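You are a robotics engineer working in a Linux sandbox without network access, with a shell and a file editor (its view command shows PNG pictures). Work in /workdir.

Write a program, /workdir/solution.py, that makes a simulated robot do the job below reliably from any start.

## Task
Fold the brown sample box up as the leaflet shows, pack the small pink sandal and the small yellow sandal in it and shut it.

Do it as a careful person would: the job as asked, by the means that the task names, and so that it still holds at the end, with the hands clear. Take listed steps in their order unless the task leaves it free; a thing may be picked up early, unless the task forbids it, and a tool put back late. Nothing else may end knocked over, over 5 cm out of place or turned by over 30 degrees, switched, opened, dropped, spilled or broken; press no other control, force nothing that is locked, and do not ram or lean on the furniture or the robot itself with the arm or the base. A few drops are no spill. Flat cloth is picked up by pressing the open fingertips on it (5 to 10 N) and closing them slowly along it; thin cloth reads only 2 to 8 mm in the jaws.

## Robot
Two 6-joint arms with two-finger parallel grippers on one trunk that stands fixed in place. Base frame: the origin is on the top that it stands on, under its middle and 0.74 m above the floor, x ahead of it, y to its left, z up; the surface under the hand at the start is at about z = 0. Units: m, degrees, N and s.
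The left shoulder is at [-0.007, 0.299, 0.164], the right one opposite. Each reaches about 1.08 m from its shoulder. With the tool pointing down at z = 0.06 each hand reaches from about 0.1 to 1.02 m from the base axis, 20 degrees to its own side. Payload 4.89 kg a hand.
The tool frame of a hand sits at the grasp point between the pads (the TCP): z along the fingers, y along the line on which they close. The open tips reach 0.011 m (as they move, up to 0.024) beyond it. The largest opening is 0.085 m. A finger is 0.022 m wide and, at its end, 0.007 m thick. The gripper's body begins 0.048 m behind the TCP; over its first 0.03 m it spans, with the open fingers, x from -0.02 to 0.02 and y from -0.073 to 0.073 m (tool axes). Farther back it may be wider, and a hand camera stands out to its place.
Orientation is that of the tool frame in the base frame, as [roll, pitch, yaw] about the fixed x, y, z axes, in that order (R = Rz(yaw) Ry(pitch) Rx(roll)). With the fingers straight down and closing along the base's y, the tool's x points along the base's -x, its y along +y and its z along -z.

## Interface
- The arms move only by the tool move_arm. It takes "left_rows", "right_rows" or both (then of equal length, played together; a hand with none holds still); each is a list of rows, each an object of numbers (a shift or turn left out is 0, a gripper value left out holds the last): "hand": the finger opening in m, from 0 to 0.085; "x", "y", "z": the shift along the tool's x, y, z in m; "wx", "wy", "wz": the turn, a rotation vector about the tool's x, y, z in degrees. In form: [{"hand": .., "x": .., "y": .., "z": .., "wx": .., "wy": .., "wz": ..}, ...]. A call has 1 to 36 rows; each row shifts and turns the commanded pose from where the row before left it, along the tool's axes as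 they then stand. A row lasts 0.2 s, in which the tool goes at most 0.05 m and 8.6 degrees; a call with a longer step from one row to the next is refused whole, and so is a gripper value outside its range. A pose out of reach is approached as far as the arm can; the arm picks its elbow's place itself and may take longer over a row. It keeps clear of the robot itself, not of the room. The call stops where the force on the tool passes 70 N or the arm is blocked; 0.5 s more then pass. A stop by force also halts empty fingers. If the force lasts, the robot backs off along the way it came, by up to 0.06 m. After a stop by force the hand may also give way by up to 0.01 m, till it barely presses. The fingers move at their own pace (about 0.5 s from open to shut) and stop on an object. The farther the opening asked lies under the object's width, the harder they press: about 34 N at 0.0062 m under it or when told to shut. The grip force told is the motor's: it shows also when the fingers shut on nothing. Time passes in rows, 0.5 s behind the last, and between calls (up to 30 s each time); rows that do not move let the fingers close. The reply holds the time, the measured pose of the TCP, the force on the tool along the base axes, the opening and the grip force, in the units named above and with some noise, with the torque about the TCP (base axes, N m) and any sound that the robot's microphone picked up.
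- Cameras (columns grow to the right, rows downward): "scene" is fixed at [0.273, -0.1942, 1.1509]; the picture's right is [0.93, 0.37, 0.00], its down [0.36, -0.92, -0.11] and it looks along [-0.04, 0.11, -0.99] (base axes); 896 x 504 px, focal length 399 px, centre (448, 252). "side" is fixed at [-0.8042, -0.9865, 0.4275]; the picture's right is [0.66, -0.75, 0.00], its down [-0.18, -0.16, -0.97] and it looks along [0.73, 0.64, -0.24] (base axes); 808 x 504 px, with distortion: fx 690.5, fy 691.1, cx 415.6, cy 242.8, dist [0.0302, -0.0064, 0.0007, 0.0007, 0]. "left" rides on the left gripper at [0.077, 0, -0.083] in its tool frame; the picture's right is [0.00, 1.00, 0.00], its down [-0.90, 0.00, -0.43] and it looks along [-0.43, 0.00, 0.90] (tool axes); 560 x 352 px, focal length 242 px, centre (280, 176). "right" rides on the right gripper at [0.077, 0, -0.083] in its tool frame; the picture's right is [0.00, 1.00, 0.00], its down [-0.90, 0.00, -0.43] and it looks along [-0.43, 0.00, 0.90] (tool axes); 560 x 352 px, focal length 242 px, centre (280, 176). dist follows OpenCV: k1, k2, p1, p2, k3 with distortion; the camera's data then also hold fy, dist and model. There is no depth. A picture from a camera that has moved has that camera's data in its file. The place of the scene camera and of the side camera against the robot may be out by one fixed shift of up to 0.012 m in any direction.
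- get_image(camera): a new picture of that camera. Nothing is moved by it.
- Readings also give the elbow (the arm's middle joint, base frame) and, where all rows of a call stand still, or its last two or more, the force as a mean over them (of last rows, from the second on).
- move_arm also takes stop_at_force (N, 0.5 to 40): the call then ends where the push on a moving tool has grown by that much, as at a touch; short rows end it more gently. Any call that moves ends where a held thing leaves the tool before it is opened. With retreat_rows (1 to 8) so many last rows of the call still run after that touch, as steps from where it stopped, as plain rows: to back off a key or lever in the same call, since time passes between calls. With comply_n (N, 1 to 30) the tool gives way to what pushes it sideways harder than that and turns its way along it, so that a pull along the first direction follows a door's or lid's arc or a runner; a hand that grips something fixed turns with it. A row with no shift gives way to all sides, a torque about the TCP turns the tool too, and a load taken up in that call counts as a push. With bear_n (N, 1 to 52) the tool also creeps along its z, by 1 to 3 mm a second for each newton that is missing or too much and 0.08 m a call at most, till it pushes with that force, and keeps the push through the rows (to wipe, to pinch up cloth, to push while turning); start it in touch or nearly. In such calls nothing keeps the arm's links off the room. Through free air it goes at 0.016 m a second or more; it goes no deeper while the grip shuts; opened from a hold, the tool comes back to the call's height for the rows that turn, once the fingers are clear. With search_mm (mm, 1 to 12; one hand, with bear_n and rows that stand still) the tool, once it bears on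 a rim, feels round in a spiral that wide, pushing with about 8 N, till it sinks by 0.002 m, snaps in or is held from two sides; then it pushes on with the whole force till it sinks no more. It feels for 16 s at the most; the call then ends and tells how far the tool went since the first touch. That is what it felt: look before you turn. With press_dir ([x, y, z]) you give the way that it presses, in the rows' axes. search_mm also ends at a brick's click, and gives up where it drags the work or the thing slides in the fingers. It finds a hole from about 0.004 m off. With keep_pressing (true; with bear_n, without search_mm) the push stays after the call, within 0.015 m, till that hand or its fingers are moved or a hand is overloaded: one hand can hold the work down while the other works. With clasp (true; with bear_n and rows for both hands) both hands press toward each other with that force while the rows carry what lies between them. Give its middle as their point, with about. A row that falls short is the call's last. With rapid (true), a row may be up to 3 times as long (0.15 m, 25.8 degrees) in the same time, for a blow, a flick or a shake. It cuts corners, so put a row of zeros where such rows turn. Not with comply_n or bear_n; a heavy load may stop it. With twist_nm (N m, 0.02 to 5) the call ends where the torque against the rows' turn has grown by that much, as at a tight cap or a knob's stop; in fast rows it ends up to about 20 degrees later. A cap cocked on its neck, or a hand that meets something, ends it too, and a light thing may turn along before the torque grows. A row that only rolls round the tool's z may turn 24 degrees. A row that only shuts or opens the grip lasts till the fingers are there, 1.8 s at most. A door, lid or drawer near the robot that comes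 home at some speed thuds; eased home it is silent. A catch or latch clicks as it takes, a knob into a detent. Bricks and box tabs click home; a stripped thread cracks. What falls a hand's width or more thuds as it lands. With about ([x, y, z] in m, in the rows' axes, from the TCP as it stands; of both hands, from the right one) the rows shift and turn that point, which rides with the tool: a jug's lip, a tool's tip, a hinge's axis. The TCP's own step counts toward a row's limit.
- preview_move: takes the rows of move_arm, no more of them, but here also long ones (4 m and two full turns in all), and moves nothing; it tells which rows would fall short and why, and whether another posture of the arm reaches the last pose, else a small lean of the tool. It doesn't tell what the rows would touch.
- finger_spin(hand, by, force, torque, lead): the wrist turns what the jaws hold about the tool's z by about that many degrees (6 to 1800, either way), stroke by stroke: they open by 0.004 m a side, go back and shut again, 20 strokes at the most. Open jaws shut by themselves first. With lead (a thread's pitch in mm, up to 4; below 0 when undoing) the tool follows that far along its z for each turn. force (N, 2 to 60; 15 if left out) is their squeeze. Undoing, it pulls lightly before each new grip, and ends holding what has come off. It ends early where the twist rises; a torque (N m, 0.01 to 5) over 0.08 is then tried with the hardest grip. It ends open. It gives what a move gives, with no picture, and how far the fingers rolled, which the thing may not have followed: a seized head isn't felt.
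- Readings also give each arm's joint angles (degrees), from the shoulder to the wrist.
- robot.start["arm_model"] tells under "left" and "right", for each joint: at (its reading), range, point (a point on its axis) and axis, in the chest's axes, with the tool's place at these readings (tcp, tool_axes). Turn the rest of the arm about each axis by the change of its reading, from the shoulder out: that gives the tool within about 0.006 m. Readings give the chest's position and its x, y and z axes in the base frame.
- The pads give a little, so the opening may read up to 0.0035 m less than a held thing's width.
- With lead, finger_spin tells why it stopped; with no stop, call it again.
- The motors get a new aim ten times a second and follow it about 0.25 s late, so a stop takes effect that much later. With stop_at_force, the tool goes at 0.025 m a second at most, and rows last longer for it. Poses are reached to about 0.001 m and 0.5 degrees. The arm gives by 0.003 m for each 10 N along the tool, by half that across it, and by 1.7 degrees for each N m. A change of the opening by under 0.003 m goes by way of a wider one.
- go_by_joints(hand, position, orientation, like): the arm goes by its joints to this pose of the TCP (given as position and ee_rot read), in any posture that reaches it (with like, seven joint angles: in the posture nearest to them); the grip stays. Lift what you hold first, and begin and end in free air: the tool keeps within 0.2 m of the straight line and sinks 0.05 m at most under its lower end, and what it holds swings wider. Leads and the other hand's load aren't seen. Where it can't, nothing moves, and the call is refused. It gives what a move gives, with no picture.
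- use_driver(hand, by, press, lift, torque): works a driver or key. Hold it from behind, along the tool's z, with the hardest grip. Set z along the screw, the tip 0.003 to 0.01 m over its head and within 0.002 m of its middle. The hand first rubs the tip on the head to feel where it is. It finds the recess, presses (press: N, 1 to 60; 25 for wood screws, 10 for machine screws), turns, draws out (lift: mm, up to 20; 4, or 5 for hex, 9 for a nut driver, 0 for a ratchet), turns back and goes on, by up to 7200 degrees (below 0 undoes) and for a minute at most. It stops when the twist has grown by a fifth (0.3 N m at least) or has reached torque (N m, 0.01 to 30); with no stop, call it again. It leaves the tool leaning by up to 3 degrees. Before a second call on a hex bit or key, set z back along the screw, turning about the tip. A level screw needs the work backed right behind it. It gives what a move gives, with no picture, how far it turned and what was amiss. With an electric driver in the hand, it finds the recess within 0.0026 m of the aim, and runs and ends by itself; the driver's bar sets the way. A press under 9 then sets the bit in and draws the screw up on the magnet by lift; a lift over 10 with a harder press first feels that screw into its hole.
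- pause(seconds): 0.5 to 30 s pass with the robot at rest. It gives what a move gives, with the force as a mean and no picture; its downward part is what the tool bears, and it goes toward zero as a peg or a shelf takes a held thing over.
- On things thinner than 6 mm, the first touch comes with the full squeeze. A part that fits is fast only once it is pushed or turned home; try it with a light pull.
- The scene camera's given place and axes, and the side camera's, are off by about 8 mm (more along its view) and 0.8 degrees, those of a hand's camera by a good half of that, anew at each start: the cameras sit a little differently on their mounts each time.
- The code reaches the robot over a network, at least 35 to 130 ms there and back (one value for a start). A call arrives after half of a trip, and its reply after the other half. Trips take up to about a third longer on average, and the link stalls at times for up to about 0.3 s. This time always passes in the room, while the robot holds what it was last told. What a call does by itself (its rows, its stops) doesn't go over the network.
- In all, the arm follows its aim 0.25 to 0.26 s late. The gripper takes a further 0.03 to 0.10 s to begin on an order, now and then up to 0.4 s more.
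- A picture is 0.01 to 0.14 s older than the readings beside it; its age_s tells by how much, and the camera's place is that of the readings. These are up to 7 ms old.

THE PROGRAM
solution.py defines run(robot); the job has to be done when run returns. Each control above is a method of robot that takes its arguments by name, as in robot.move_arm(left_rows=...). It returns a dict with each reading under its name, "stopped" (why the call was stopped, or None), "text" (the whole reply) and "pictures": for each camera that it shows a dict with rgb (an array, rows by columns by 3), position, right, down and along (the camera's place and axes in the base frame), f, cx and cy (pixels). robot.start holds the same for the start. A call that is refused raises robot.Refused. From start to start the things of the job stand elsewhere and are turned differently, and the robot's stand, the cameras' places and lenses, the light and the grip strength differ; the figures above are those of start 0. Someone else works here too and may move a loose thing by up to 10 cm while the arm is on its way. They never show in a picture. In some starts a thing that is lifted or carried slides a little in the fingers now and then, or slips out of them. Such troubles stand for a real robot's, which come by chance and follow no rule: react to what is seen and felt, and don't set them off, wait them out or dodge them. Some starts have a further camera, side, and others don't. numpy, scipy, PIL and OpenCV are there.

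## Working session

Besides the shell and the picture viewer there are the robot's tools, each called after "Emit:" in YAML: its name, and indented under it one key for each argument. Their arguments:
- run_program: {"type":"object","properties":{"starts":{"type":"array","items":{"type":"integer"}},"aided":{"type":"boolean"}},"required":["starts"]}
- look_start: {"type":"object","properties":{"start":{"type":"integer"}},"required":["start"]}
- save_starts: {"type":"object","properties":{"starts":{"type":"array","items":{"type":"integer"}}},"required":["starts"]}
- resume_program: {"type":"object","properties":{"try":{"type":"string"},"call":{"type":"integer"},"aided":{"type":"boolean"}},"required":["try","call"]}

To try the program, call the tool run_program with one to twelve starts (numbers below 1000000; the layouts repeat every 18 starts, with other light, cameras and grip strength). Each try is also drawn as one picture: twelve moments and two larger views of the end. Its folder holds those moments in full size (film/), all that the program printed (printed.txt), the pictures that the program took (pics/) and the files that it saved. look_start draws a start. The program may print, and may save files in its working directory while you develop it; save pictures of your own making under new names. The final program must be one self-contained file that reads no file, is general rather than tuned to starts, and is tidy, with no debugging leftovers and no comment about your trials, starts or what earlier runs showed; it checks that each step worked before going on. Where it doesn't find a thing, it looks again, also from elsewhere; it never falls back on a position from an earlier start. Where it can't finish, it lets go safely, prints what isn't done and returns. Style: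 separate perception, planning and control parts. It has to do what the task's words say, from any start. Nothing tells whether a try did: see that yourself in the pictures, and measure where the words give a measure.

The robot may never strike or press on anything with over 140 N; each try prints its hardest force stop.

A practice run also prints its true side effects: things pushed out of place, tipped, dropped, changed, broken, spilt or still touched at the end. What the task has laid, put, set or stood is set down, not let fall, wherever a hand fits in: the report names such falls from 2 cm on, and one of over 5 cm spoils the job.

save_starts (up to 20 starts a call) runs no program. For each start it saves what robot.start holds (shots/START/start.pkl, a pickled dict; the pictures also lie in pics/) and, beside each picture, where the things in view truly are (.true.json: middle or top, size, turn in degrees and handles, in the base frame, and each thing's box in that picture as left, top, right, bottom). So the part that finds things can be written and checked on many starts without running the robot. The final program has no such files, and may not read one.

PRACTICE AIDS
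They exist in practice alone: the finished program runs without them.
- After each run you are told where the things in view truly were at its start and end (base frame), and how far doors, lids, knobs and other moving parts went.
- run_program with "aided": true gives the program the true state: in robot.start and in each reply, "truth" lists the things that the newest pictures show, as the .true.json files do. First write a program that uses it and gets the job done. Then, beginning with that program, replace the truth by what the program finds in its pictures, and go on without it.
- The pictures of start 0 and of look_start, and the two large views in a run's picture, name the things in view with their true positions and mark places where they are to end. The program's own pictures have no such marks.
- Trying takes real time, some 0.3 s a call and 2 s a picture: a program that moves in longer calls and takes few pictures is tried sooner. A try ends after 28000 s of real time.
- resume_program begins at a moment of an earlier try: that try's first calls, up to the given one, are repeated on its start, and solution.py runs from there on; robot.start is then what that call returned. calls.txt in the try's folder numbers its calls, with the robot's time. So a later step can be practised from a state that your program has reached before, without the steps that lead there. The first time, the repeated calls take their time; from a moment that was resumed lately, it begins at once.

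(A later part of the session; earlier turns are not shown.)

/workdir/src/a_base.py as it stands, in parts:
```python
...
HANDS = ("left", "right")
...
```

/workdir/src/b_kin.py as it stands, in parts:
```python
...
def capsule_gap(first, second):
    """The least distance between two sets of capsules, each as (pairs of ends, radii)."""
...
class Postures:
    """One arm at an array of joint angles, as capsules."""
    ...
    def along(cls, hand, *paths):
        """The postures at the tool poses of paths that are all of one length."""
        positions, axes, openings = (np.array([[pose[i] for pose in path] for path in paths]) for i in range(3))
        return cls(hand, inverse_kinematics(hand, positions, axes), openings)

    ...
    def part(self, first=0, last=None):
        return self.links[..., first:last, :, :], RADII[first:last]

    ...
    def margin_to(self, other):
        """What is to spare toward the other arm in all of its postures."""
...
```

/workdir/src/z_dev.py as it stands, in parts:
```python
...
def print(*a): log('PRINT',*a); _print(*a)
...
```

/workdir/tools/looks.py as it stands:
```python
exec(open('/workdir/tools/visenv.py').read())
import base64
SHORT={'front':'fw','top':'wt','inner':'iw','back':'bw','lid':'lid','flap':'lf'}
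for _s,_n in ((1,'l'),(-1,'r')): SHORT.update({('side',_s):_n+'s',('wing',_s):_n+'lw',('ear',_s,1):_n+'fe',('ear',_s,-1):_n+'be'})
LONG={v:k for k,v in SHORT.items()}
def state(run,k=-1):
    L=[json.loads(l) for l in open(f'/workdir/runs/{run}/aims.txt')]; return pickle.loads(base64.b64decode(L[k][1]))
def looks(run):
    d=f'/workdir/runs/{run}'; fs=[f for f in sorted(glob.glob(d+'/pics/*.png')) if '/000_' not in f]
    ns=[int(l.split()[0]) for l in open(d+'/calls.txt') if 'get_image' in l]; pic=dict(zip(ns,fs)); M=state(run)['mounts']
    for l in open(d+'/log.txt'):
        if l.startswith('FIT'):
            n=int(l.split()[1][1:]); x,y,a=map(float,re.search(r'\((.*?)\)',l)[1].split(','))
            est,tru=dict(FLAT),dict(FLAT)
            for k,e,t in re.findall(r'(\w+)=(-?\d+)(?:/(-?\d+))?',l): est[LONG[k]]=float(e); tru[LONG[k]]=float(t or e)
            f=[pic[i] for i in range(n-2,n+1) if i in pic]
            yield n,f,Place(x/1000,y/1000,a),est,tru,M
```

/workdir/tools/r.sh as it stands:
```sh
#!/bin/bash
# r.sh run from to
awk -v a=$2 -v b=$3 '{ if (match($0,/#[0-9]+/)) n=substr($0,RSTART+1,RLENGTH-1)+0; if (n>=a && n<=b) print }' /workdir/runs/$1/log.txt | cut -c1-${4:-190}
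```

```bash
cd /workdir; tools/r.sh 075_start19 312 420 170
```

```text
 #312 reach l 36 [168 319 154] F [0 0 2] w66.3 [ 0 -1] 0   
 #313 reach l 2 [168 320 154] F [0 0 0] w66.3 [ 0 -1] 0   
sandal pink (105,218,37.5) [-2.2 0.4 0.5] (0.015, 0)
 #315 move_sandal l 3 [166 323  93] F [0 0 0] w66.3 [ 0 -1] 0   
 #316 move_sandal l 12 [165 325  33] F [1 0 0] w66.3 [ 0 -1] 0   
 #317 move_sandal l 4 [165 325  34] F [1 2 3] w48.1 [ 0 -1] 0   
 #318 carry_sandal l 5 [165 326 160] F [0 1 0] w48.1 [ 0 -1] 0   
 #319 reach l 13 [ 30 -15 160] F [0 0 0] w48.1 [ 0 -1] 0   
 #320 carry_sandal l 5 [ 29 -18  54] F [ 1 -1 -1] w48.1 [ 0 -1] 0   
 #321 carry_sandal l 3 [ 28 -20  37] F [2 2 7] w48.1 [ 0 -1] 0   
 #322 move_sandal l 4 [ 28 -20  37] F [-1  0  0] w60.2 [ 0 -1] 0   
 #323 move_sandal l 4 [ 30 -18 157] F [0 1 1] w60.2 [ 0 -1] 0   
sandal pink (254,-159,130.0) [56.5 1.4 -179.0] (0.018, 0)
FIT #327 t575 (188,-131,38.1) [-0.3 1.3 0.1] 245 7 [0.6 0.4 0.2]  fw=90/90 wt=85/83 iw=95/96 bw=33/36 lid=3/-1 lf=64/65 ls=90/90 llw=91/89 lfe=92/90 lbe=92/93 rs=90/89 rl
STEP pack the pink sandal #327 t575 13:38:16 (188,-131,38.1) [-0.3 1.3 0.1]
FIT #330 t575 (188,-131,38.1) [-0.3 1.3 0.1] 243 9 [0.6 0.4 0.2]  fw=90/90 wt=85/83 iw=95/96 bw=33/36 lid=3/-1 lf=64/65 ls=90/90 llw=90/89 lfe=92/90 lbe=92/93 rs=90/89 rl
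transfer 0.002 ('right', 'straps', 180, 0, -9, '(163,-153,-51.9)') 0.3s
 #331 reach l 13 [355 269 299] F [0 0 0] w0.4 [ 0 -1] 0   
 #332 reach r 25 [ 32 -41 156] F [0 0 1] w66.0 [ 0 -1] 0   
sandal pink (252,-160,125.5) [56.0 -0.7 176.5] (0.018, 0)
 #334 move_sandal r 3 [ 31 -39  92] F [0 0 0] w66.0 [ 0 -1] 0   
 #335 move_sandal r 12 [ 29 -39  33] F [ 0  0 -1] w66.0 [ 0 -1] 0   
 #336 move_sandal r 4 [ 29 -39  34] F [0 0 2] w49.2 [ 2 -1] 0  bw=35 lid=-1 
 #337 carry_sandal r 5 [ 29 -40 158] F [0 0 0] w49.2 [ 2 -1] 0   
 #338 reach r 24 [-30 -24 159] F [1 0 0] w49.2 [ 2 -1] 0   
 #339 carry_sandal r 5 [-27 -27  56] F [ 2 -2 16] w34.0 [-1 -5] 0  bw=32 iw=97 rbe=84 wt=82 
 #340 carry_sandal r 3 [-27 -27  46] F [1 0 6] w10.0 [-12   4] -1  rbe=81  stopped in row 3 (right hand): the held thing left the tool; the commanded pose is now the meas
 #341 carry_sandal l 1 [355 268 298] F [ 0  1 -1] w0.4 [-12   4] -1   
 #342 carry_sandal r 2 [-27 -26  45] F [  0 -12  41] w10.9 [-12   4] -1   
 #343 move_sandal r 4 [-26 -26  46] F [ 0  0 -1] w60.0 [-18   5] -1   
 #344 move_sandal r 3 [-32 -25 144] F [0 0 0] w60.0 [-18   5] -1   
PRINT Trouble with the step 'pack the pink sandal': the right hand was stopped (fell short)
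FIT #347 t607 (169,-137,36.8) [-1.4 1.8 0.2] 257 6 [0.6 0.7 0.2]  fw=91/90 wt=85/82 iw=95/97 lid=2/-0 lf=60/65 ls=89/90 llw=90/89 lfe=92/90 lbe=93/93 rs=91/89 rlw=95/93 r
STEP pack the pink sandal #347 t607 13:38:58 (169,-137,36.8) [-1.4 1.8 0.2]
FIT #350 t607 (169,-138,36.8) [-1.4 1.6 0.3] 256 7 [0.6 0.7 0.2]  fw=91/90 wt=85/82 iw=95/97 lid=2/-0 lf=60/65 ls=89/90 llw=90/89 lfe=92/90 lbe=94/93 rs=91/89 rlw=95/93 r
transfer -0.002 ('right', 'straps', 180, 17, 9, '(144,-159,126.8)') 0.1s
 #351 reach r 28 [-33 -48 154] F [ 0  0 -1] w66.1 [ 1 -2] 0   
sandal pink (191,-211,148.5) [1.4 -0.3 1.5] (0.018, 0)
 #353 move_sandal r 3 [-34 -44  93] F [ 0 -1 -1] w66.1 [ 1 -2] 0   
 #354 move_sandal r 12 [-33 -44  35] F [0 0 1] w66.1 [ 1 -2] 0   
 #355 move_sandal r 4 [-33 -44  35] F [0 0 0] w49.8 [ 1 -2] 0  rbe=80 
 #356 carry_sandal r 5 [-33 -45 158] F [0 0 0] w49.8 [ 0 -2] 0   
 #357 reach r 4 [-29  27 159] F [ 0  0 -1] w49.8 [ 0 -2] 0   
 #358 carry_sandal r 5 [-30  28  55] F [ 0  0 -1] w49.8 [ 0 -2] 0   
 #359 carry_sandal r 3 [-30  27  36] F [0 1 0] w49.8 [ 0 -2] 0   
 #360 move_sandal r 4 [-30  27  36] F [-1  0 -1] w61.1 [ 0 -2] 0   
 #361 move_sandal r 4 [-29  28 158] F [0 0 0] w61.1 [ 0 -2] 0   
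sandal pink (142,-161,127.0) [1.7 0.5 1.0] (0.018, 0)
FIT #365 t640 (168,-138,36.9) [-0.7 1.6 -0.2] 251 1 [0.6 0.7 0.1]  fw=90/90 wt=85/82 iw=95/97 lid=2/-0 lf=60/65 ls=89/90 llw=90/89 lfe=92/90 lbe=95/93 rs=91/89 rlw=94/93 
STEP pack the yellow sandal #365 t640 13:39:18 (168,-138,36.9) [-0.7 1.6 -0.2]
FIT #368 t640 (169,-138,36.9) [-0.7 1.4 -0.3] 251 0 [0.6 0.7 0.2]  fw=89/90 wt=85/82 iw=95/97 lid=2/-0 lf=61/65 ls=89/90 llw=90/89 lfe=92/90 lbe=97/93 rs=91/89 rlw=94/93 
transfer 0.001 ('right', 'straps', 180, 0, 0, '(196,-120,-53.1)') 0.3s
 #369 reach r 12 [231 195 147] F [ 0 -1  0] w67.0 [ 1 -1] 0   
sandal yellow (255,165,-150.0) [-1.4 -0.4 0.0] (0.015, 0)
 #371 move_sandal r 3 [227 192  85] F [0 0 0] w67.0 [ 1 -1] 0   
 #372 move_sandal r 12 [226 192  26] F [-1 -1  1] w67.0 [ 1 -1] 0   
 #373 move_sandal r 4 [226 192  27] F [-1  0  3] w53.2 [ 1 -1] 0   
 #374 carry_sandal r 5 [229 195 153] F [ 0  0 -1] w53.2 [ 1 -1] 0   
 #375 reach r 36 [ 32 -26 153] F [ 0  0 -1] w53.2 [ 1 -1] 0   
 #376 carry_sandal r 5 [ 32 -23  49] F [-1  1  0] w53.2 [ 1 -1] 0   
 #377 carry_sandal r 3 [ 34 -23  30] F [-2 -1  4] w53.2 [ 1 -1] 0  lid=-1 
 #378 move_sandal r 4 [ 34 -23  30] F [0 0 0] w61.0 [ 1 -1] 0   
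 #379 move_sandal r 4 [ 32 -24 150] F [0 0 0] w61.0 [ 1 -1] 0   
sandal yellow (196,-117,-53.0) [0.0 1.5 0.0] (0.018, 0)
FIT #383 t666 (169,-138,36.9) [-1.3 0.7 0.1] 245 13 [0.6 0.8 0.1]  fw=90/90 wt=85/82 iw=95/97 lid=2/-1 lf=61/65 ls=88/90 llw=88/89 lfe=92/90 lbe=97/93 rs=91/89 rlw=93/93 
STEP shut the lid #383 t666 13:39:36 (169,-138,36.9) [-1.3 0.7 0.1]
pair 0.004 ('right', 12, 81) 0.4s
 #384 reach r 4 [117   1 112] F [0 0 1] w70.0 [ 1 -1] 0   
FIT #387 t669 (170,-137,36.7) [0.5 1.0 -0.2] 204 12 [0.6 0.7 0.1]  fw=91/90 wt=85/82 iw=95/97 lid=2/-1 lf=61/65 ls=88/90 llw=88/89 lfe=92/90 lbe=97/93 rs=89/89 rlw=93/93 
 #388 carry r 2 [117   0  54] F [0 0 0] w70.0 [-1 -1] 0   
 #389 carry r 5 [101   0  52] F [-1  0  0] w2.7 [0 0] 0  bw=1 
 #390 carry r 3 [100   0  53] F [0 0 0] w2.7 [-1  0] 0   
 #391 carry r 6 [115   1 120] F [ 0  0 -2] w70.2 [-1  0] 0   
pair 0.004 ('right', 12, 81) 0.3s
 #392 reach r 14 [  25 -360  157] F [ 0  0 -1] w0.0 [-1  0] 0  lf=64 
 #393 reach l 20 [144  90 154] F [0 0 0] w0.4 [-1  0] 0   
FIT #396 t684 (188,-132,36.8) [-1.2 -0.3 0.1] 379 14 [0.4 0.4 0.1]  fw=90/90 wt=85/82 iw=95/97 lid=3/-1 lf=63/64 ls=88/90 llw=88/89 lfe=92/90 lbe=97/93 rs=90/89 rlw=94/93
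 #397 pin l 2 [100  81  94] F [-1  0  0] w0.4 [1 0] 0   
 #398 pin l 2 [100  81  87] F [-1  2 11] w0.4 [1 0] 0  rfe=91 
 #399 pin l 1 [100  80  86] F [-4  5 30] w0.4 [1 0] 0  iw=95 wt=84 
 #400 push_lid r 22 [ 23 -31 157] F [-1  1  0] w0.0 [0 1] -1  bw=6 iw=92 wt=88 
 #401 push_lid r 8 [ 24 -58 125] F [-1  1 -1] w84.6 [0 1] -1   
 #402 push_lid r 7 [ 24 -60  76] F [0 0 0] w84.6 [0 1] -1   
 #403 unpin l 4 [137  89 157] F [ 0 -1  0] w0.4 [0 1] -1  rfe=90 wt=87 
 #404 reach l 13 [ 24 137 139] F [ 0  0 -1] w0.4 [0 1] -1   
 #405 tuck_flap l 2 [ 28 137  89] F [0 0 0] w0.4 [0 1] -1   
 #406 tuck_flap l 9 [25 89 90] F [-1 -1  0] w0.4 [0 1] -1   
 #407 tuck_flap r 6 [ 25 -60  60] F [0 1 0] w84.6 [0 1] -1   
 #408 tuck_flap l 4 [ 25 136 138] F [ 0 -1  0] w0.4 [0 1] -1   
 #409 tuck_flap r 9 [ 24 -60  42] F [-2 -1  0] w84.6 [0 1] -1   
 #410 tuck_flap r 4 [ 21 -68 146] F [0 0 0] w84.6 [0 1] -1   
FIT #414 t715 (187,-131,35.7) [-1.1 0.8 -1.2] 322 9 [0.3 0.3 0.1]  fw=88/90 wt=85/87 iw=95/92 bw=-1/6 lid=5/-1 lf=62/64 ls=90/90 llw=88/89 lfe=92/90 lbe=97/93 rs=91/89 rl
STEP shut the lid #414 t715 13:40:07 (187,-131,35.7) [-1.1 0.8 -1.2]
pair 0.004 ('right', 12, 81) 0.5s
pair 0.004 ('right', 12, 81) 0.3s
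 #415 reach r 8 [  24 -363  158] F [0 0 0] w0.0 [ 1 -1] 0  lf=65 
 #416 reach l 13 [144  90 154] F [0 0 0] w0.4 [ 1 -1] 0   
FIT #419 t723 (187,-131,35.9) [-0.9 0.7 -0.1] 353 14 [0.4 0.4 0.1]  fw=90/90 wt=85/87 iw=95/92 bw=1/6 lid=6/-1 lf=62/65 ls=89/90 llw=89/89 lfe=92/90 lbe=97/93 rs=91/89 rl
 #420 pin l 2 [96 84 92] F [1 0 0] w0.4 [ 1 -1] 0   
```

```bash
cd /workdir; tools/r.sh 075_start29 175 232 170
```

```text
 #175 reach r 36 [ 180 -340  245] F [ 0 -1  1] w0.2 [-2  2] 0   
 #176 reach r 6 [ 107 -371   91] F [-1  0  0] w0.2 [-2  2] 0   
 #177 reach l 15 [-121 -112  116] F [ 0  0 -1] w34.6 [-2  2] 0   
FIT #180 t356 (159,-129,-4.0) [0.6 -0.5 -0.3] 162 12 [0.8 0.7 0.2]  ls=88/87 lfe=92/89 lbe=92/94 rs=87/87 rfe=90/89 rbe=-40/-39 0.9s
 #181 pin r 2 [  78 -339   32] F [0 0 0] w0.2 [-1  0] 0   
 #182 pin r 3 [  77 -339   24] F [ 1  3 11] w0.2 [-1  0] 0   
 #183 pin r 2 [  78 -339   23] F [-1  8 36] w0.2 [-1  0] 0   
 #184 twist_ear l 2 [-132 -121   58] F [1 0 1] w34.6 [-1 -1] 0   
 #185 pinch l 4 [-132 -121   58] F [-2  0  1] w3.1 [-1 -1] 0 1 bw=1 rs=89 
 #186 twist_ear l 36 [-88 -39  62] F [  7 -12   4] w4.3 [-3 -1] 0 1 bw=-2 fw=1 rbe=159 
 #187 twist_ear l 21 [-88 -39  62] F [  6 -12   6] w4.3 [-3 -1] 0 1 lf=1 
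 #188 twist_ear l 9 [-57 -68  59] F [ 0 -4  5] w3.1 [-2 -1] 0  rbe=109 rs=91 
 #189 twist_ear l 5 [-70 -71 117] F [0 1 0] w34.8 [-2 -1] 0  lfe=88 rbe=93 rs=87 
 #190 unpin r 4 [ 107 -363   93] F [-1  0 -1] w0.2 [-2 -1] 0   
FIT #193 t382 (158,-128,-3.7) [0.9 1.4 0.1] 246 4 [0.2 0.5 0.1]  ls=89/87 lfe=92/88 lbe=92/94 rs=86/87 rfe=90/89 rbe=88/93 1.2s
STEP roll the front wall in #193 t382 13:35:21 (158,-128,-3.7) [0.9 1.4 0.1]
pair 0.013 ('left', 0, 343) 0.4s
pair 0.013 ('left', 0, 343) 0.4s
 #194 reach l 9 [-24 221 115] F [0 1 0] w0.0 [-1 -1] 0   
 #195 reach r 36 [ 51 -43 106] F [0 0 0] w0.2 [-1 -1] 0   
 #196 reach r 1 [ 51 -43 106] F [0 0 0] w0.2 [-1 -1] 0   
FIT #199 t398 (158,-128,-3.5) [0.7 1.1 0.2] 234 1 [0.2 0.3 0.1]  ls=88/87 lfe=92/88 lbe=92/94 rs=84/87 rfe=90/89 rbe=88/93 0.7s
 #200 pin r 2 [ 32 -29  35] F [0 0 0] w0.2 [-1 -1] -1   
 #201 pin r 3 [ 32 -28  28] F [-5 -7 24] w0.2 [-1  0] -1   
 #202 pin r 2 [ 32 -28  28] F [-11 -10  44] w0.2 [-1  0] -1   
 #203 prise_edge l 5 [-18 224  32] F [0 0 0] w0.0 [0 0] -1   
 #204 prise_edge l 3 [-20 216  24] F [ 0  6 10] w0.0 [0 0] -1   
 #205 prise_edge l 2 [-20 211  24] F [ 1 16 17] w0.0 [0 0] -1   
 #206 prise_edge l 10 [-20 172  76] F [-1  7  9] w0.0 [0 0] -1  iw=59 wt=13 
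 #207 raise_panel l 6 [-19 219  30] F [0 0 0] w0.0 [0 0] -1  iw=26 wt=2 
 #208 raise_panel l 11 [-18 165  62] F [0 3 2] w0.0 [0 0] -1  fw=6 iw=69 wt=14 
 #209 roll_front l 15 [-20  50  91] F [1 0 2] w0.0 [1 0] 0  fw=78 iw=89 wt=12 
 #210 roll_front l 19 [-19  77  47] F [ 1 -1  2] w16.3 [1 0] 0  fw=28 iw=153 lfe=89 ls=79 rs=79 wt=11 
 #211 roll_front l 4 [-19  77  47] F [2 0 3] w4.7 [1 0] 0  iw=150 lfe=91 rfe=91 wt=8 
PRINT Trouble with the step 'roll the front wall in': the front wall isn't between the jaws
 #212 let_go l 1 [-19  77  47] F [0 0 1] w4.7 [1 0] 0   
 #213 let_go l 4 [-19  77  47] F [ 0 -2  3] w55.0 [1 0] 0  iw=140 lfe=89 rfe=89 wt=6 
 #214 let_go l 6 [-18  79 152] F [0 0 0] w54.7 [1 1] 0  fw=13 iw=84 wt=3 
 #215 let_go l 4 [-18  79 152] F [0 1 0] w0.0 [1 1] 0   
 #216 let_go r 4 [ 30 -30 136] F [-1  0  0] w0.2 [1 1] 0   
FIT #219 t431 (159,-127,-3.3) [0.1 0.2 0.7] 226 10 [0.4 0.5 0.1]  fw=13/13 wt=15/3 iw=74/84 ls=79/79 lfe=92/89 lbe=94/94 rs=79/79 rfe=90/89 rbe=88/93 1.6s
STEP roll the front wall in #219 t431 13:35:57 (159,-127,-3.3) [0.1 0.2 0.7]
pair 0.013 ('left', 0, 343) 0.4s
pair 0.013 ('left', 0, 343) 0.6s
 #220 reach r 2 [ 52 -40 108] F [0 0 1] w0.2 [0 0] 0   
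 #221 reach l 5 [-21 222 114] F [-1  0 -1] w0.0 [0 0] 0   
FIT #224 t437 (159,-127,-3.4) [-0.4 0.2 0.6] 196 13 [0.4 0.6 0.1]  fw=12/13 wt=14/3 iw=74/84 ls=78/79 lfe=92/89 lbe=94/94 rs=76/79 rfe=90/89 rbe=88/93 0.3s
 #225 pin r 2 [ 31 -28  34] F [-1  0  0] w0.2 [0 0] 0   
 #226 pin r 3 [ 33 -28  28] F [ 0 -8 25] w0.2 [0 0] 0   
 #227 pin r 2 [ 33 -28  28] F [-10  -8  45] w0.2 [0 0] 0   
 #228 prise_edge l 5 [-22 219  32] F [0 1 0] w0.0 [0 0] 0   
 #229 prise_edge l 3 [-19 218  24] F [-3  1  6] w0.0 [0 0] 0   
 #230 prise_edge l 2 [-17 211  24] F [0 2 5] w0.0 [0 0] 0   
 #231 prise_edge l 1 [-17 208  24] F [-1  6 11] w0.0 [0 0] 0   
 #232 prise_edge l 1 [-18 205  24] F [0 5 9] w0.0 [0 0] 0   
```

```bash
cd /workdir; for r in runs/07[25]_*; do echo $r; grep -B3 -A3 -m1 roll_front $r/log.txt | cut -c1-130; done
```

```text
runs/072_start24
 #207 prise_edge l 10 [-21 175  74] F [-1  7  9] w0.0 [ 1 -2] 1  iw=54 wt=13 
 #208 raise_panel l 5 [-20 221  32] F [ 0 -1 -1] w0.0 [ 1 -2] 1  iw=23 wt=3 
 #209 raise_panel l 11 [-21 166  64] F [0 2 2] w0.0 [ 1 -2] 1  fw=2 iw=70 wt=14 
 #210 roll_front l 15 [-21  52  95] F [0 3 2] w0.0 [ 1 -2] 1  fw=90 iw=71 lfe=90 rfe=90 wt=12 
 #211 roll_front l 19 [-20  77  56] F [ 1 -7 11] w17.2 [ 2 -2] 1  iw=128 ls=88 rs=88 wt=33 
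 #212 roll_front l 4 [-20  80  53] F [1 2 6] w11.5 [ 2 -2] 1  iw=125 wt=49 
 #213 unpin r 4 [ 47 -40 105] F [0 1 0] w0.0 [ 1 -3] 1  iw=121 wt=58 
runs/072_start30
 #181 prise_edge l 10 [-20 175  74] F [ 0  8 12] w0.2 [ 2 -1] 0  iw=58 wt=11 
 #182 raise_panel l 6 [-19 221  30] F [-1  1  0] w0.2 [ 2 -1] 0  iw=26 wt=1 
 #183 raise_panel l 11 [-19 168  64] F [0 3 1] w0.2 [ 2 -1] 0  fw=3 iw=72 wt=12 
 #184 roll_front l 15 [-20  53  92] F [0 1 2] w0.2 [ 2 -1] 0  fw=90 iw=78 lfe=90 rfe=90 wt=10 
 #185 roll_front l 19 [-19  79  54] F [ 0 -1 13] w17.6 [3 0] 0  iw=130 ls=89 rs=89 wt=31 
 #186 roll_front l 4 [-19  81  52] F [1 4 7] w13.6 [3 0] 0  iw=127 wt=44 
 #187 unpin r 4 [ 46 -41 106] F [0 0 0] w0.2 [ 2 -3] 0  iw=123 wt=56 
runs/072_start4
 #181 prise_edge l 10 [-19 174  74] F [-1  7 10] w0.0 [ 1 -1] 0  iw=58 wt=12 
 #182 raise_panel l 6 [-19 220  29] F [0 1 0] w0.0 [ 1 -1] 0  iw=26 wt=2 
 #183 raise_panel l 11 [-20 167  64] F [0 3 1] w0.0 [ 1 -1] 0  fw=4 iw=70 wt=13 
 #184 roll_front l 15 [-20  52  93] F [1 1 2] w0.0 [ 1 -1] 0  fw=90 iw=76 lfe=90 rfe=90 wt=10 
 #185 roll_front l 19 [-19  78  55] F [ 0 -1 13] w18.5 [ 1 -1] 0  iw=129 ls=88 rs=88 wt=32 
 #186 roll_front l 4 [-19  80  52] F [-1  6  8] w12.4 [1 0] 0  iw=125 rs=89 wt=47 
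 #187 unpin r 4 [ 47 -40 108] F [1 0 0] w0.0 [ 0 -3] -1  iw=121 wt=58 
runs/072_start5
 #221 prise_edge l 10 [-22 173  73] F [-1  2  0] w0.0 [1 0] 1  fw=10 iw=61 rs=84 wt=10 
 #222 raise_panel l 6 [-20 219  30] F [0 0 0] w0.0 [1 0] 1  iw=33 wt=1 
 #223 raise_panel l 11 [-21 166  64] F [1 3 0] w0.0 [1 0] 1  fw=5 iw=73 wt=12 
 #224 roll_front l 15 [-21  52  92] F [0 0 0] w0.0 [1 0] 1  fw=16 iw=46 rs=72 
 #225 roll_front l 19 [-21  78  48] F [ 0 -1  0] w16.2 [1 0] 1   
 #226 roll_front l 4 [-21  78  48] F [0 0 0] w4.1 [1 0] 1   
PRINT Trouble with the step 'roll the front wall in': the front wall isn't between the jaws
runs/075_start19
 #181 prise_edge l 10 [-22 173  74] F [-1  8 11] w0.0 [ 2 -2] 1  iw=62 wt=9 
 #182 raise_panel l 6 [-22 222  29] F [0 0 0] w0.0 [ 2 -2] 1  iw=28 
 #183 raise_panel l 11 [-23 167  64] F [1 3 2] w0.0 [ 2 -2] 1  fw=3 iw=73 wt=11 
 #184 roll_front l 15 [-23  53  93] F [ 1 -1  2] w0.0 [ 3 -1] 1  fw=89 iw=79 lfe=90 rfe=90 wt=10 
 #185 roll_front l 19 [-22  78  54] F [ 1 -3 13] w17.5 [ 3 -1] 1  fw=90 iw=129 ls=88 rs=89 wt=33 
 #186 roll_front l 4 [-22  80  51] F [1 4 6] w12.2 [ 3 -1] 1  iw=125 lbe=93 wt=49 
 #187 unpin r 4 [ 51 -42 108] F [0 1 0] w0.0 [ 1 -4] 0  iw=122 wt=58 
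runs/075_start20
 #210 prise_edge l 10 [-18 174  77] F [-4  5  5] w0.1 [ 0 -1] 0  iw=40 wt=29 
 #211 raise_panel l 6 [-17 219  32] F [1 0 0] w0.1 [ 0 -1] 0  iw=16 wt=10 
 #212 raise_panel l 11 [-17 165  66] F [0 3 1] w0.1 [ 1 -1] 0  fw=5 iw=54 wt=29 
 #213 roll_front l 15 [-17  50  96] F [0 0 2] w0.1 [ 1 -1] 0  fw=90 iw=57 lfe=90 rfe=91 wt=24 
 #214 roll_front l 19 [-18  78  53] F [-1  2 11] w17.5 [ 1 -1] 0  iw=126 rfe=90 rs=87 wt=37 
 #215 roll_front l 4 [-18  82  51] F [ 1 15  9] w9.3 [ 1 -1] 0  iw=123 ls=88 rs=88 wt=56 
 #216 unpin r 4 [ 50 -43 105] F [ 0 -1  0] w0.1 [ 2 -5] 1  iw=121 wt=58 
runs/075_start25
 #200 prise_edge l 10 [-19 175  74] F [1 7 7] w0.2 [0 0] 0  iw=58 wt=10 
 #201 raise_panel l 5 [-18 222  31] F [ 0 -1 -1] w0.2 [0 0] 0  iw=26 
 #202 raise_panel l 11 [-19 167  66] F [1 2 1] w0.2 [0 0] 0  fw=3 iw=73 wt=11 
 #203 roll_front l 15 [-18  54  94] F [0 2 2] w0.2 [1 0] 0  fw=90 iw=76 lfe=90 rfe=90 wt=10 
 #204 roll_front l 19 [-19  78  56] F [-1 -6 12] w20.8 [1 0] 0  iw=130 ls=87 rs=87 wt=25 
 #205 roll_front l 4 [-19  81  52] F [2 5 6] w12.1 [1 0] 0  iw=125 ls=88 rs=88 wt=48 
 #206 unpin r 4 [ 47 -40 106] F [0 0 0] w0.0 [ 0 -2] 0  iw=121 wt=58 
runs/075_start26
 #229 prise_edge l 10 [-20 174  74] F [-1  8 11] w0.0 [ 0 -2] -1  iw=55 wt=12 
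 #230 raise_panel l 6 [-20 221  29] F [0 1 0] w0.0 [ 0 -2] -1  iw=24 wt=3 
 #231 raise_panel l 11 [-19 167  64] F [0 3 2] w0.0 [ 0 -2] -1  fw=2 iw=69 wt=14 
 #232 roll_front l 15 [-20  53  92] F [0 2 4] w0.0 [ 0 -2] -1  fw=90 iw=74 lfe=90 rfe=90 wt=13 
 #233 roll_front l 19 [-20  77  55] F [ 0 -5 14] w18.8 [ 0 -2] 0  iw=131 ls=88 rs=88 wt=28 
 #234 roll_front l 4 [-19  81  50] F [2 6 7] w9.3 [ 0 -2] 0  iw=123 ls=89 rs=89 wt=56 
 #235 unpin r 4 [ 47 -40 108] F [ 0 -1  1] w0.3 [ 0 -3] 0  iw=121 wt=58 
runs/075_start27
 #217 prise_edge l 10 [-21 175  73] F [ 0  7 10] w0.1 [ 4 -1] 0  iw=55 wt=12 
 #218 raise_panel l 6 [-21 218  29] F [ 2  0 -1] w0.1 [ 4 -1] 0  iw=24 wt=2 
 #219 raise_panel l 11 [-22 166  61] F [-1  2  1] w0.1 [ 4 -1] 0  fw=3 iw=72 wt=13 
 #220 roll_front l 15 [-21  52  92] F [-1  1  3] w0.1 [ 4 -1] 0  fw=90 iw=78 lfe=90 rfe=90 wt=11 
 #221 roll_front l 19 [-21  70  71] F [0 0 0] w33.6 [ 4 -2] 0  fw=88 iw=113 lfe=89 ls=88 rfe=89 rs=88 wt=9  stopped in row 15 (lef
 #222 roll_front r 1 [ 35 -27  29] F [0 0 5] w0.0 [ 4 -2] 0  fw=89 iw=112 lfe=90 rfe=90  stopped in row 1 (left hand): the held th
 #223 roll_front l 6 [-20  76  55] F [-1 -7 14] w19.3 [ 4 -2] 0  fw=90 iw=131 wt=26 
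runs/075_start28
 #195 prise_edge l 10 [-20 173  74] F [-3  7 10] w0.0 [ 1 -1] 0  iw=55 wt=14 
 #196 raise_panel l 6 [-20 219  30] F [0 0 0] w0.0 [ 1 -1] 0  iw=24 wt=4 
 #197 raise_panel l 11 [-20 166  64] F [0 2 2] w0.0 [ 1 -1] 0  fw=4 iw=68 wt=15 
 #198 roll_front l 15 [-19  52  93] F [1 1 3] w0.0 [ 1 -1] 0  fw=90 iw=74 lfe=90 rfe=90 wt=13 
 #199 roll_front l 19 [-19  77  56] F [ 1 -2 17] w19.6 [ 2 -1] 0  iw=129 ls=87 rs=88 wt=27 
 #200 roll_front l 4 [-19  82  52] F [-1 12  9] w9.6 [ 2 -1] 0  iw=123 ls=88 wt=55 
 #201 unpin r 4 [ 47 -42 106] F [0 0 0] w0.0 [ 1 -4] 0  iw=121 wt=58 
runs/075_start29
 #206 prise_edge l 10 [-20 172  76] F [-1  7  9] w0.0 [0 0] -1  iw=59 wt=13 
 #207 raise_panel l 6 [-19 219  30] F [0 0 0] w0.0 [0 0] -1  iw=26 wt=2 
 #208 raise_panel l 11 [-18 165  62] F [0 3 2] w0.0 [0 0] -1  fw=6 iw=69 wt=14 
 #209 roll_front l 15 [-20  50  91] F [1 0 2] w0.0 [1 0] 0  fw=78 iw=89 wt=12 
 #210 roll_front l 19 [-19  77  47] F [ 1 -1  2] w16.3 [1 0] 0  fw=28 iw=153 lfe=89 ls=79 rs=79 wt=11 
 #211 roll_front l 4 [-19  77  47] F [2 0 3] w4.7 [1 0] 0  iw=150 lfe=91 rfe=91 wt=8 
PRINT Trouble with the step 'roll the front wall in': the front wall isn't between the jaws
runs/075_start30
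 #205 prise_edge l 10 [-20 174  75] F [-1  6  9] w0.0 [ 2 -1] 1  iw=60 wt=11 
 #206 raise_panel l 6 [-20 220  32] F [-1  0  0] w0.0 [ 2 -1] 1  iw=26 
 #207 raise_panel l 11 [-20 167  64] F [0 3 1] w0.0 [ 2 -1] 1  fw=3 iw=73 wt=12 
 #208 roll_front l 15 [-20  53  92] F [1 1 2] w0.0 [ 2 -1] 1  fw=88 iw=82 lfe=89 rfe=89 rs=86 wt=9 
 #209 roll_front l 19 [-20  71  73] F [ 0 -1  2] w35.2 [ 2 -1] 1  fw=89 iw=112 lfe=90 rfe=90 rs=88 wt=8  stopped in row 15 (left h
 #210 roll_front r 1 [ 34 -27  28] F [-4 -2 46] w0.0 [ 2 -1] 1  fw=88 lfe=89 rfe=89 
 #211 roll_front l 6 [-20  78  53] F [ 0 -6 11] w17.9 [ 2 -1] 1  fw=90 iw=128 lfe=90 ls=88 rfe=90 wt=33 
```

```bash
cd /workdir; cat > tools/pic.py <<'E'
import sys,glob,cv2,numpy as np
d='/workdir/runs/'+sys.argv[1]; fs=[f for f in sorted(glob.glob(d+'/pics/*.png')) if '/000_' not in f]
ns=[int(l.split()[0]) for l in open(d+'/calls.txt') if 'get_image' in l]; pic=dict(zip(ns,fs))
ims=[]
for n in sys.argv[2:]:
    f=pic[int(n)]; print(f); im=cv2.imread(f)
    ims.append(im[76:428,168:728] if im.shape[1]>600 else im)
while len(ims)%2 and len(ims)>1: ims.append(0*ims[0])
cv2.imwrite('/workdir/v/p.png',np.vstack([np.hstack(ims[i:i+2]) for i in range(0,len(ims),2)]))
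E
python3 tools/pic.py 075_start19 324 333
```

```text
/workdir/runs/075_start19/pics/354_left.png
/workdir/runs/075_start19/pics/363_right.png
```

View /workdir/v/p.png

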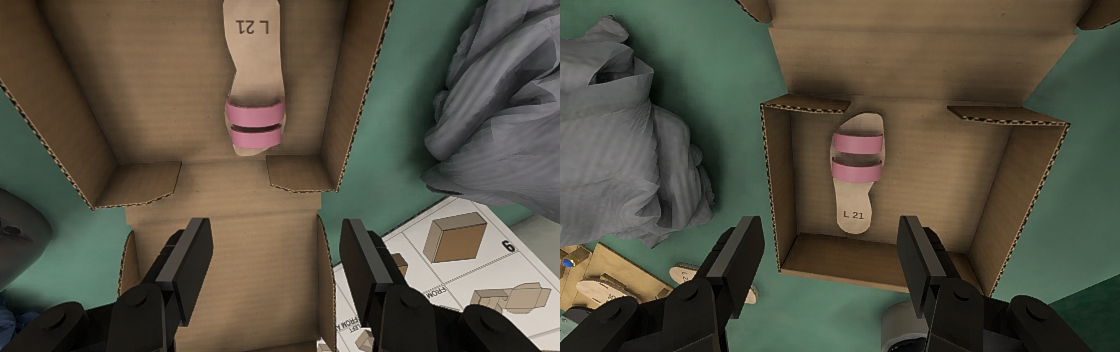

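```bash
cd /workdir; for s in 20 26 27 28; do echo == $s; grep -B5 -A4 "turn an ear in': the left" runs/075_start$s/log.txt | cut -c1-150; done; for s in 20 26; do grep -B12 -A5 "jaws missed the yellow" runs/075_start$s/log.txt | cut -c1-130; done; grep -B8 -A12 "no room to put" runs/075_start28/log.txt | cut -c1-130
```

```text
== 20
pair 0.002 ('left', 5, 1081) 1.4s
legs ['right', 'left'] 3.6s
 #175 reach r 36 [ 112 -369   93] F [-1  0  0] w0.1 [-1 -2] 0   
 #176 reach r 2 [ 109 -370   93] F [1 0 0] w0.1 [-1 -2] 0   
 #177 reach l 15 [105 -79 233] F [-1 -1  0] w34.9 [-1 -2] 0    left hand out of reach, approached as far as the arm can: row 6 (row 6: the arm would m
PRINT Trouble with the step 'turn an ear in': the left hand was stopped (fell short)
 #178 let_go r 3 [ 109 -370   93] F [1 0 0] w0.1 [-1 -2] 0    right hand out of reach, approached as far as the arm can: row 1 (row 1: the arm would m
FIT #181 t327 (159,-131,-3.9) [-0.0 0.7 0.1] 270 17 [0.4 0.3 0.1]  ls=87/87 lfe=92/88 lbe=96/94 rs=89/88 rfe=90/88 rbe=-40/-40 1.0s
STEP turn an ear in #181 t327 13:34:39 (159,-131,-3.9) [-0.0 0.7 0.1]
pair 0.001 ('left', 5, 1081) 1.8s
== 26
 #187 carry r 6 [-118   31  122] F [0 0 0] w69.8 [-1  1] 0  rs=87 
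pair 0.001 ('left', 5, 1081) 1.3s
legs ['right', 'left'] 4.8s
 #188 reach r 35 [ 110 -368   94] F [-1  0  0] w0.3 [-1  1] 0   
 #189 reach l 15 [102 -68 249] F [0 0 0] w34.8 [-1  1] 0    left hand out of reach, approached as far as the arm can: row 7 (row 7: the arm would meet
PRINT Trouble with the step 'turn an ear in': the left hand was stopped (fell short)
 #190 let_go r 3 [ 110 -368   97] F [-1  1  0] w0.3 [-1  1] 0    right hand out of reach, approached as far as the arm can: row 1 (row 1: the arm woul
FIT #193 t364 (160,-129,-4.0) [0.9 -0.4 -0.1] 261 21 [0.4 0.4 0.1]  ls=88/86 lfe=93/88 lbe=93/93 rs=88/87 rfe=89/88 rbe=-40/-39 0.7s
STEP turn an ear in #193 t364 13:34:52 (160,-129,-4.0) [0.9 -0.4 -0.1]
pair 0.001 ('left', 5, 1081) 1.3s
== 27
pair 0.002 ('left', 5, 1081) 1.8s
legs ['right', 'left'] 3.9s
 #167 reach r 36 [ 110 -369   94] F [1 0 1] w0.0 [0 1] 0   
 #168 reach r 1 [ 110 -369   93] F [0 0 0] w0.0 [0 1] 0   
 #169 reach l 14 [ 89 -63 218] F [0 1 0] w34.5 [0 1] 0    left hand out of reach, approached as far as the arm can: row 5 (row 5: the arm would meet t
PRINT Trouble with the step 'turn an ear in': the left hand was stopped (fell short)
 #170 let_go r 3 [ 109 -368   95] F [1 0 0] w0.0 [0 1] 0    right hand out of reach, approached as far as the arm can: row 1 (row 1: the arm would mee
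FIT #173 t359 (159,-129,-3.7) [-0.9 -0.1 0.2] 329 51 [0.3 0.3 0.1]  ls=87/87 lfe=90/88 lbe=100/93 rs=88/88 rfe=90/88 rbe=-40/-40 0.5s
STEP turn an ear in #173 t359 13:34:53 (159,-129,-3.7) [-0.9 -0.1 0.2]
pair 0.001 ('left', 5, 1081) 1.1s
== 28
pair 0.002 ('left', 5, 1081) 0.8s
legs ['right', 'left'] 2.1s
 #158 reach r 36 [ 182 -341  241] F [-1  0  0] w0.0 [-1  0] 0   
 #159 reach r 5 [ 109 -370   94] F [0 0 0] w0.0 [-1  0] 0   
 #160 reach l 15 [109 -76 242] F [1 0 0] w34.5 [-1  0] 0    left hand out of reach, approached as far as the arm can: row 6 (row 6: the arm would meet
PRINT Trouble with the step 'turn an ear in': the left hand was stopped (fell short)
 #161 let_go r 3 [ 109 -370   97] F [0 1 1] w0.0 [-1  0] 0    right hand out of reach, approached as far as the arm can: row 1 (row 1: the arm would m
FIT #164 t308 (160,-130,-4.1) [1.2 -0.2 -0.1] 298 11 [0.3 0.5 0.1]  ls=85/85 lfe=92/88 lbe=93/94 rs=88/87 rfe=90/88 rbe=-38/-39 0.7s
STEP turn an ear in #164 t308 13:34:29 (160,-130,-4.1) [1.2 -0.2 -0.1]
pair 0.002 ('left', 5, 1085) 0.7s
 #18 reach l 35 [ 213 -193  182] F [0 0 2] w0.1 [ 231 -219] 38   
 #21 reach l 10 [160 328 249] F [ 0  1 -1] w0.1 [0 0] 0   
STEP pull the blank clear #23 t45 13:31:00 (231,-219,37.9) [0.1 0.3 0.2]
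transfer 0.008 ('left', 'straps', 180, 0, 0, '(45,120,30.0)') 0.1s
 #24 reach l 25 [119 242 149] F [0 0 0] w66.5 [0 0] 0   
sandal yellow (152,43,-4.0) [-2.0 -0.1 0.0] (0.015, 0)
 #26 move_sandal l 3 [114 238  84] F [0 1 0] w66.5 [0 0] 0   
 #27 move_sandal l 12 [116 239  25] F [0 0 0] w66.5 [0 0] 0   
 #28 move_sandal l 4 [115 239  25] F [ 1 -1  0] w10.7 [0 0] 0   
 #29 move_sandal l 4 [115 239  25] F [0 0 2] w60.0 [0 0] 0   
 #30 move_sandal l 4 [115 239 148] F [ 0 -1  0] w60.0 [0 0] 0   
 #31 reach l 23 [ 98 255 250] F [-1  0  0] w0.3 [0 0] 0   
PRINT Trouble with the step 'pull the blank clear': the jaws missed the yellow sandal or lost it
FIT #36 t67 (230,-218,37.9) [-0.2 0.8 0.2] 229 0 [0.4 0.4 0.1]   0.3s
STEP pull the blank clear #36 t67 13:31:15 (230,-218,37.9) [-0.2 0.8 0.2]
transfer 0.008 ('left', 'straps', 180, 0, 0, '(45,120,30.0)') 0.1s
 #37 reach l 24 [ 80 326 147] F [ 0 -1  0] w66.4 [ 0 -1] 0   
sandal yellow (70,89,-5.5) [-2.0 -0.2 0.5] (0.015, 0)
 #33 move_sandal l 4 [-78 349  24] F [0 0 0] w62.0 [0 0] 0   
 #34 move_sandal l 4 [-78 348 150] F [1 0 1] w62.0 [0 0] 0   
sandal pink (47,151,-150.0) [-1.7 1.0 0.0] (0.015, 0)
transfer 0.005 ('left', 'straps', 180, 17, 0, '(225,135,-180.0)') 0.1s
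 #36 reach l 23 [ 54 255 151] F [ 0 -1  0] w65.9 [0 0] 0   
sandal yellow (132,50,0.0) [-1.0 -0.0 0.0] (0.015, 0)
 #38 move_sandal l 3 [ 53 255  87] F [0 0 0] w65.9 [0 0] 0   
 #39 move_sandal l 12 [ 54 254  28] F [-3  1 10] w66.6 [0 0] 0   
 #40 move_sandal l 4 [ 57 253  36] F [0 0 1] w9.6 [0 0] 0    stopped in row 1 (left hand): the force on the tool passed its limit 
 #41 move_sandal l 4 [ 56 253  36] F [-1 -1  0] w60.0 [0 0] 0   
 #42 move_sandal l 3 [ 57 253 151] F [0 0 0] w60.0 [0 0] 0   
 #43 reach l 25 [ 24 254 249] F [0 0 0] w0.0 [0 0] 0   
PRINT Trouble with the step 'fold the left side up': the jaws missed the yellow sandal or lost it
FIT #48 t89 (115,-205,1.8) [-0.1 1.5 -0.2] 196 0 [0.4 0.6 0.2]   0.2s
STEP fold the left side up #48 t89 13:31:12 (115,-205,1.8) [-0.1 1.5 -0.2]
transfer 0.005 ('left', 'straps', 180, 17, 0, '(225,135,-180.0)') 0.1s
 #49 reach l 25 [105 253 151] F [0 1 1] w66.2 [ 0 -1] 0   
sandal yellow (183,50,3.0) [-0.9 1.1 -1.0] (0.015, 0)
 #53 raise_panel l 11 [121  70  66] F [3 1 2] w0.1 [-2  1] 0  ls=83 
 #54 fold_over l 20 [70 56 38] F [ 5 11 25] w0.1 [-2  1] 0  lbe=-78 lfe=-78 ls=161 
 #55 fold_over l 13 [152  70 122] F [-1  0  0] w0.1 [-2  1] 0  lbe=-38 lfe=-38 ls=85 
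 #56 unpin r 4 [-94  73 106] F [0 0 0] w0.0 [-2  1] 0   
sandal yellow (-63,-56,-179.0) [219.7 213.8 3.0] (0.015, 0)
FIT #59 t116 (90,-188,0.6) [0.8 -0.5 -0.4] 240 1 [0.2 0.7 0.1]  ls=85/85 lfe=-37/-38 lbe=-37/-38 1.1s
STEP fold the right side up #59 t116 13:31:50 (90,-188,0.6) [0.8 -0.5 -0.4]
transfer -1.0 None 0.1s
PRINT Trouble with the step 'fold the right side up': no room to put the yellow sandal aside
 #60 let_go l 2 [153  70 151] F [ 0 -1  0] w0.1 [-1  0] 0   
 #61 let_go r 2 [-93  72 150] F [0 0 0] w0.0 [-1  0] 0   
FIT #64 t120 (90,-188,0.6) [0.7 -0.3 -0.4] 283 0 [0.2 0.6 0.1]  ls=86/85 lfe=-37/-38 lbe=-37/-38 0.3s
STEP fold the right side up #64 t120 13:31:55 (90,-188,0.6) [0.7 -0.3 -0.4]
pair 0.01 ('right', 12, 220) 0.9s
 #65 reach l 27 [117  31 112] F [0 0 0] w70.3 [-1  0] 0   
sandal yellow (-68,-57,-180.0) [224.6 215.0 2.0] (0.015, 0)
FIT #68 t128 (89,-188,0.7) [0.2 -0.1 -0.3] 292 0 [0.3 0.5 0.1]  ls=85/85 lfe=-38/-38 lbe=-37/-38 0.3s
 #69 carry l 2 [118  30  50] F [0 0 0] w70.3 [0 0] 0   
 #70 carry l 5 [102  30  51] F [0 0 0] w2.8 [1 0] 0  ls=90 
 #71 carry l 8 [101  30  51] F [1 0 0] w2.8 [0 1] 0   
 #72 carry l 6 [118  30 121] F [0 0 0] w70.1 [0 1] 0  ls=85 
```

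```bash
cd /workdir; cat > /tmp/aa.py <<'E'
exec(open('/workdir/tools/looks.py').read())
for run,n in (('075_start20',181),('075_start26',193),('075_start27',173),('075_start28',164),('072_start24',169)):
    L=[json.loads(l) for l in open(f'/workdir/runs/{run}/aims.txt')]
    l=min(L,key=lambda l:abs(l[0]-n)); d=pickle.loads(base64.b64decode(l[1])); a=d['aim']
    P={h:Postures.along(h,[a[h]])[0,0] for h in HANDS}
    g=sorted((round(float(capsule_gap(P['left'].part(i,i+1),P['right'].part(j,j+1))),3),i,j) for i in range(12) for j in range(12))
    print(run,l[0],g[:5],P['left'].q,P['right'].q, P['left'].margin_to(P['right']))
    i,j=g[0][1:]; print(P['left'].links[i].round(3).tolist(),P['right'].links[j].round(3).tolist())
E
python3 /tmp/aa.py; grep -m2 "would meet" runs/075_start20/log.txt; python3 tools/pic.py 075_start28 57 58 59 66
```

```text
075_start20 181 [(0.05, 6, 2), (0.051, 7, 2), (0.051, 8, 2), (0.061, 7, 3), (0.073, 6, 3)] [ 61.18  20.26  84.72 111.65  90.47 -51.26] [-56.87 -13.38 139.02  92.43  96.68  79.93] 0.007839760762723767
[[0.191, -0.097, 0.46], [0.249, -0.201, 0.474]] [[0.176, -0.345, 0.164], [0.125, -0.267, 0.553]]
075_start26 193 [(0.054, 6, 2), (0.055, 7, 2), (0.056, 7, 3), (0.056, 8, 2), (0.065, 6, 3)] [ 60.95  18.38  84.81 109.59  90.77 -53.34] [-56.63 -13.64 138.48  91.37  96.39  80.27] 0.011679523046138778
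[[0.188, -0.087, 0.477], [0.246, -0.191, 0.49]] [[0.175, -0.344, 0.164], [0.123, -0.265, 0.553]]
075_start27 173 [(0.046, 6, 2), (0.048, 7, 2), (0.048, 10, 2), (0.051, 8, 2), (0.064, 7, 3)] [  61.82   19.03   87.94  111.55   91.03 -115.51] [-56.85 -13.47 138.82  91.9   96.4   79.89] 0.003713998613251883
[[0.18, -0.087, 0.451], [0.236, -0.193, 0.46]] [[0.176, -0.345, 0.164], [0.125, -0.267, 0.553]]
075_start28 164 [(0.053, 6, 2), (0.054, 7, 2), (0.054, 8, 2), (0.059, 7, 3), (0.069, 6, 3)] [ 60.9   19.98  83.58 110.01  90.87 -84.96] [-56.83 -13.6  138.51  91.4   96.68  80.22] 0.010791286819332661
[[0.194, -0.096, 0.47], [0.252, -0.201, 0.484]] [[0.176, -0.344, 0.164], [0.124, -0.266, 0.553]]
072_start24 169 [(0.047, 8, 2), (0.049, 7, 2), (0.051, 6, 2), (0.066, 7, 3), (0.073, 6, 3)] [ 61.19  21.74  83.   110.67  90.1  -84.19] [-57.04 -18.58 132.84  80.92  96.55  79.63] 0.004754301719951302
[[0.254, -0.21, 0.378], [0.256, -0.215, 0.328]] [[0.176, -0.345, 0.164], [0.106, -0.238, 0.543]]
 #177 reach l 15 [105 -79 233] F [-1 -1  0] w34.9 [-1 -2] 0    left hand out of reach, approached as far as the arm can: row 6 (row 6: the arm would meet the other arm; short by 0.016 m and 2.0 degrees)
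 #178 let_go r 3 [ 109 -370   93] F [1 0 0] w0.1 [-1 -2] 0    right hand out of reach, approached as far as the arm can: row 1 (row 1: the arm would meet the other arm; short by 0.01 m and 0.0 degrees)
/workdir/runs/075_start28/pics/072_scene.png
/workdir/runs/075_start28/pics/073_left.png
/workdir/runs/075_start28/pics/074_right.png
/workdir/runs/075_start28/pics/082_scene.png
```

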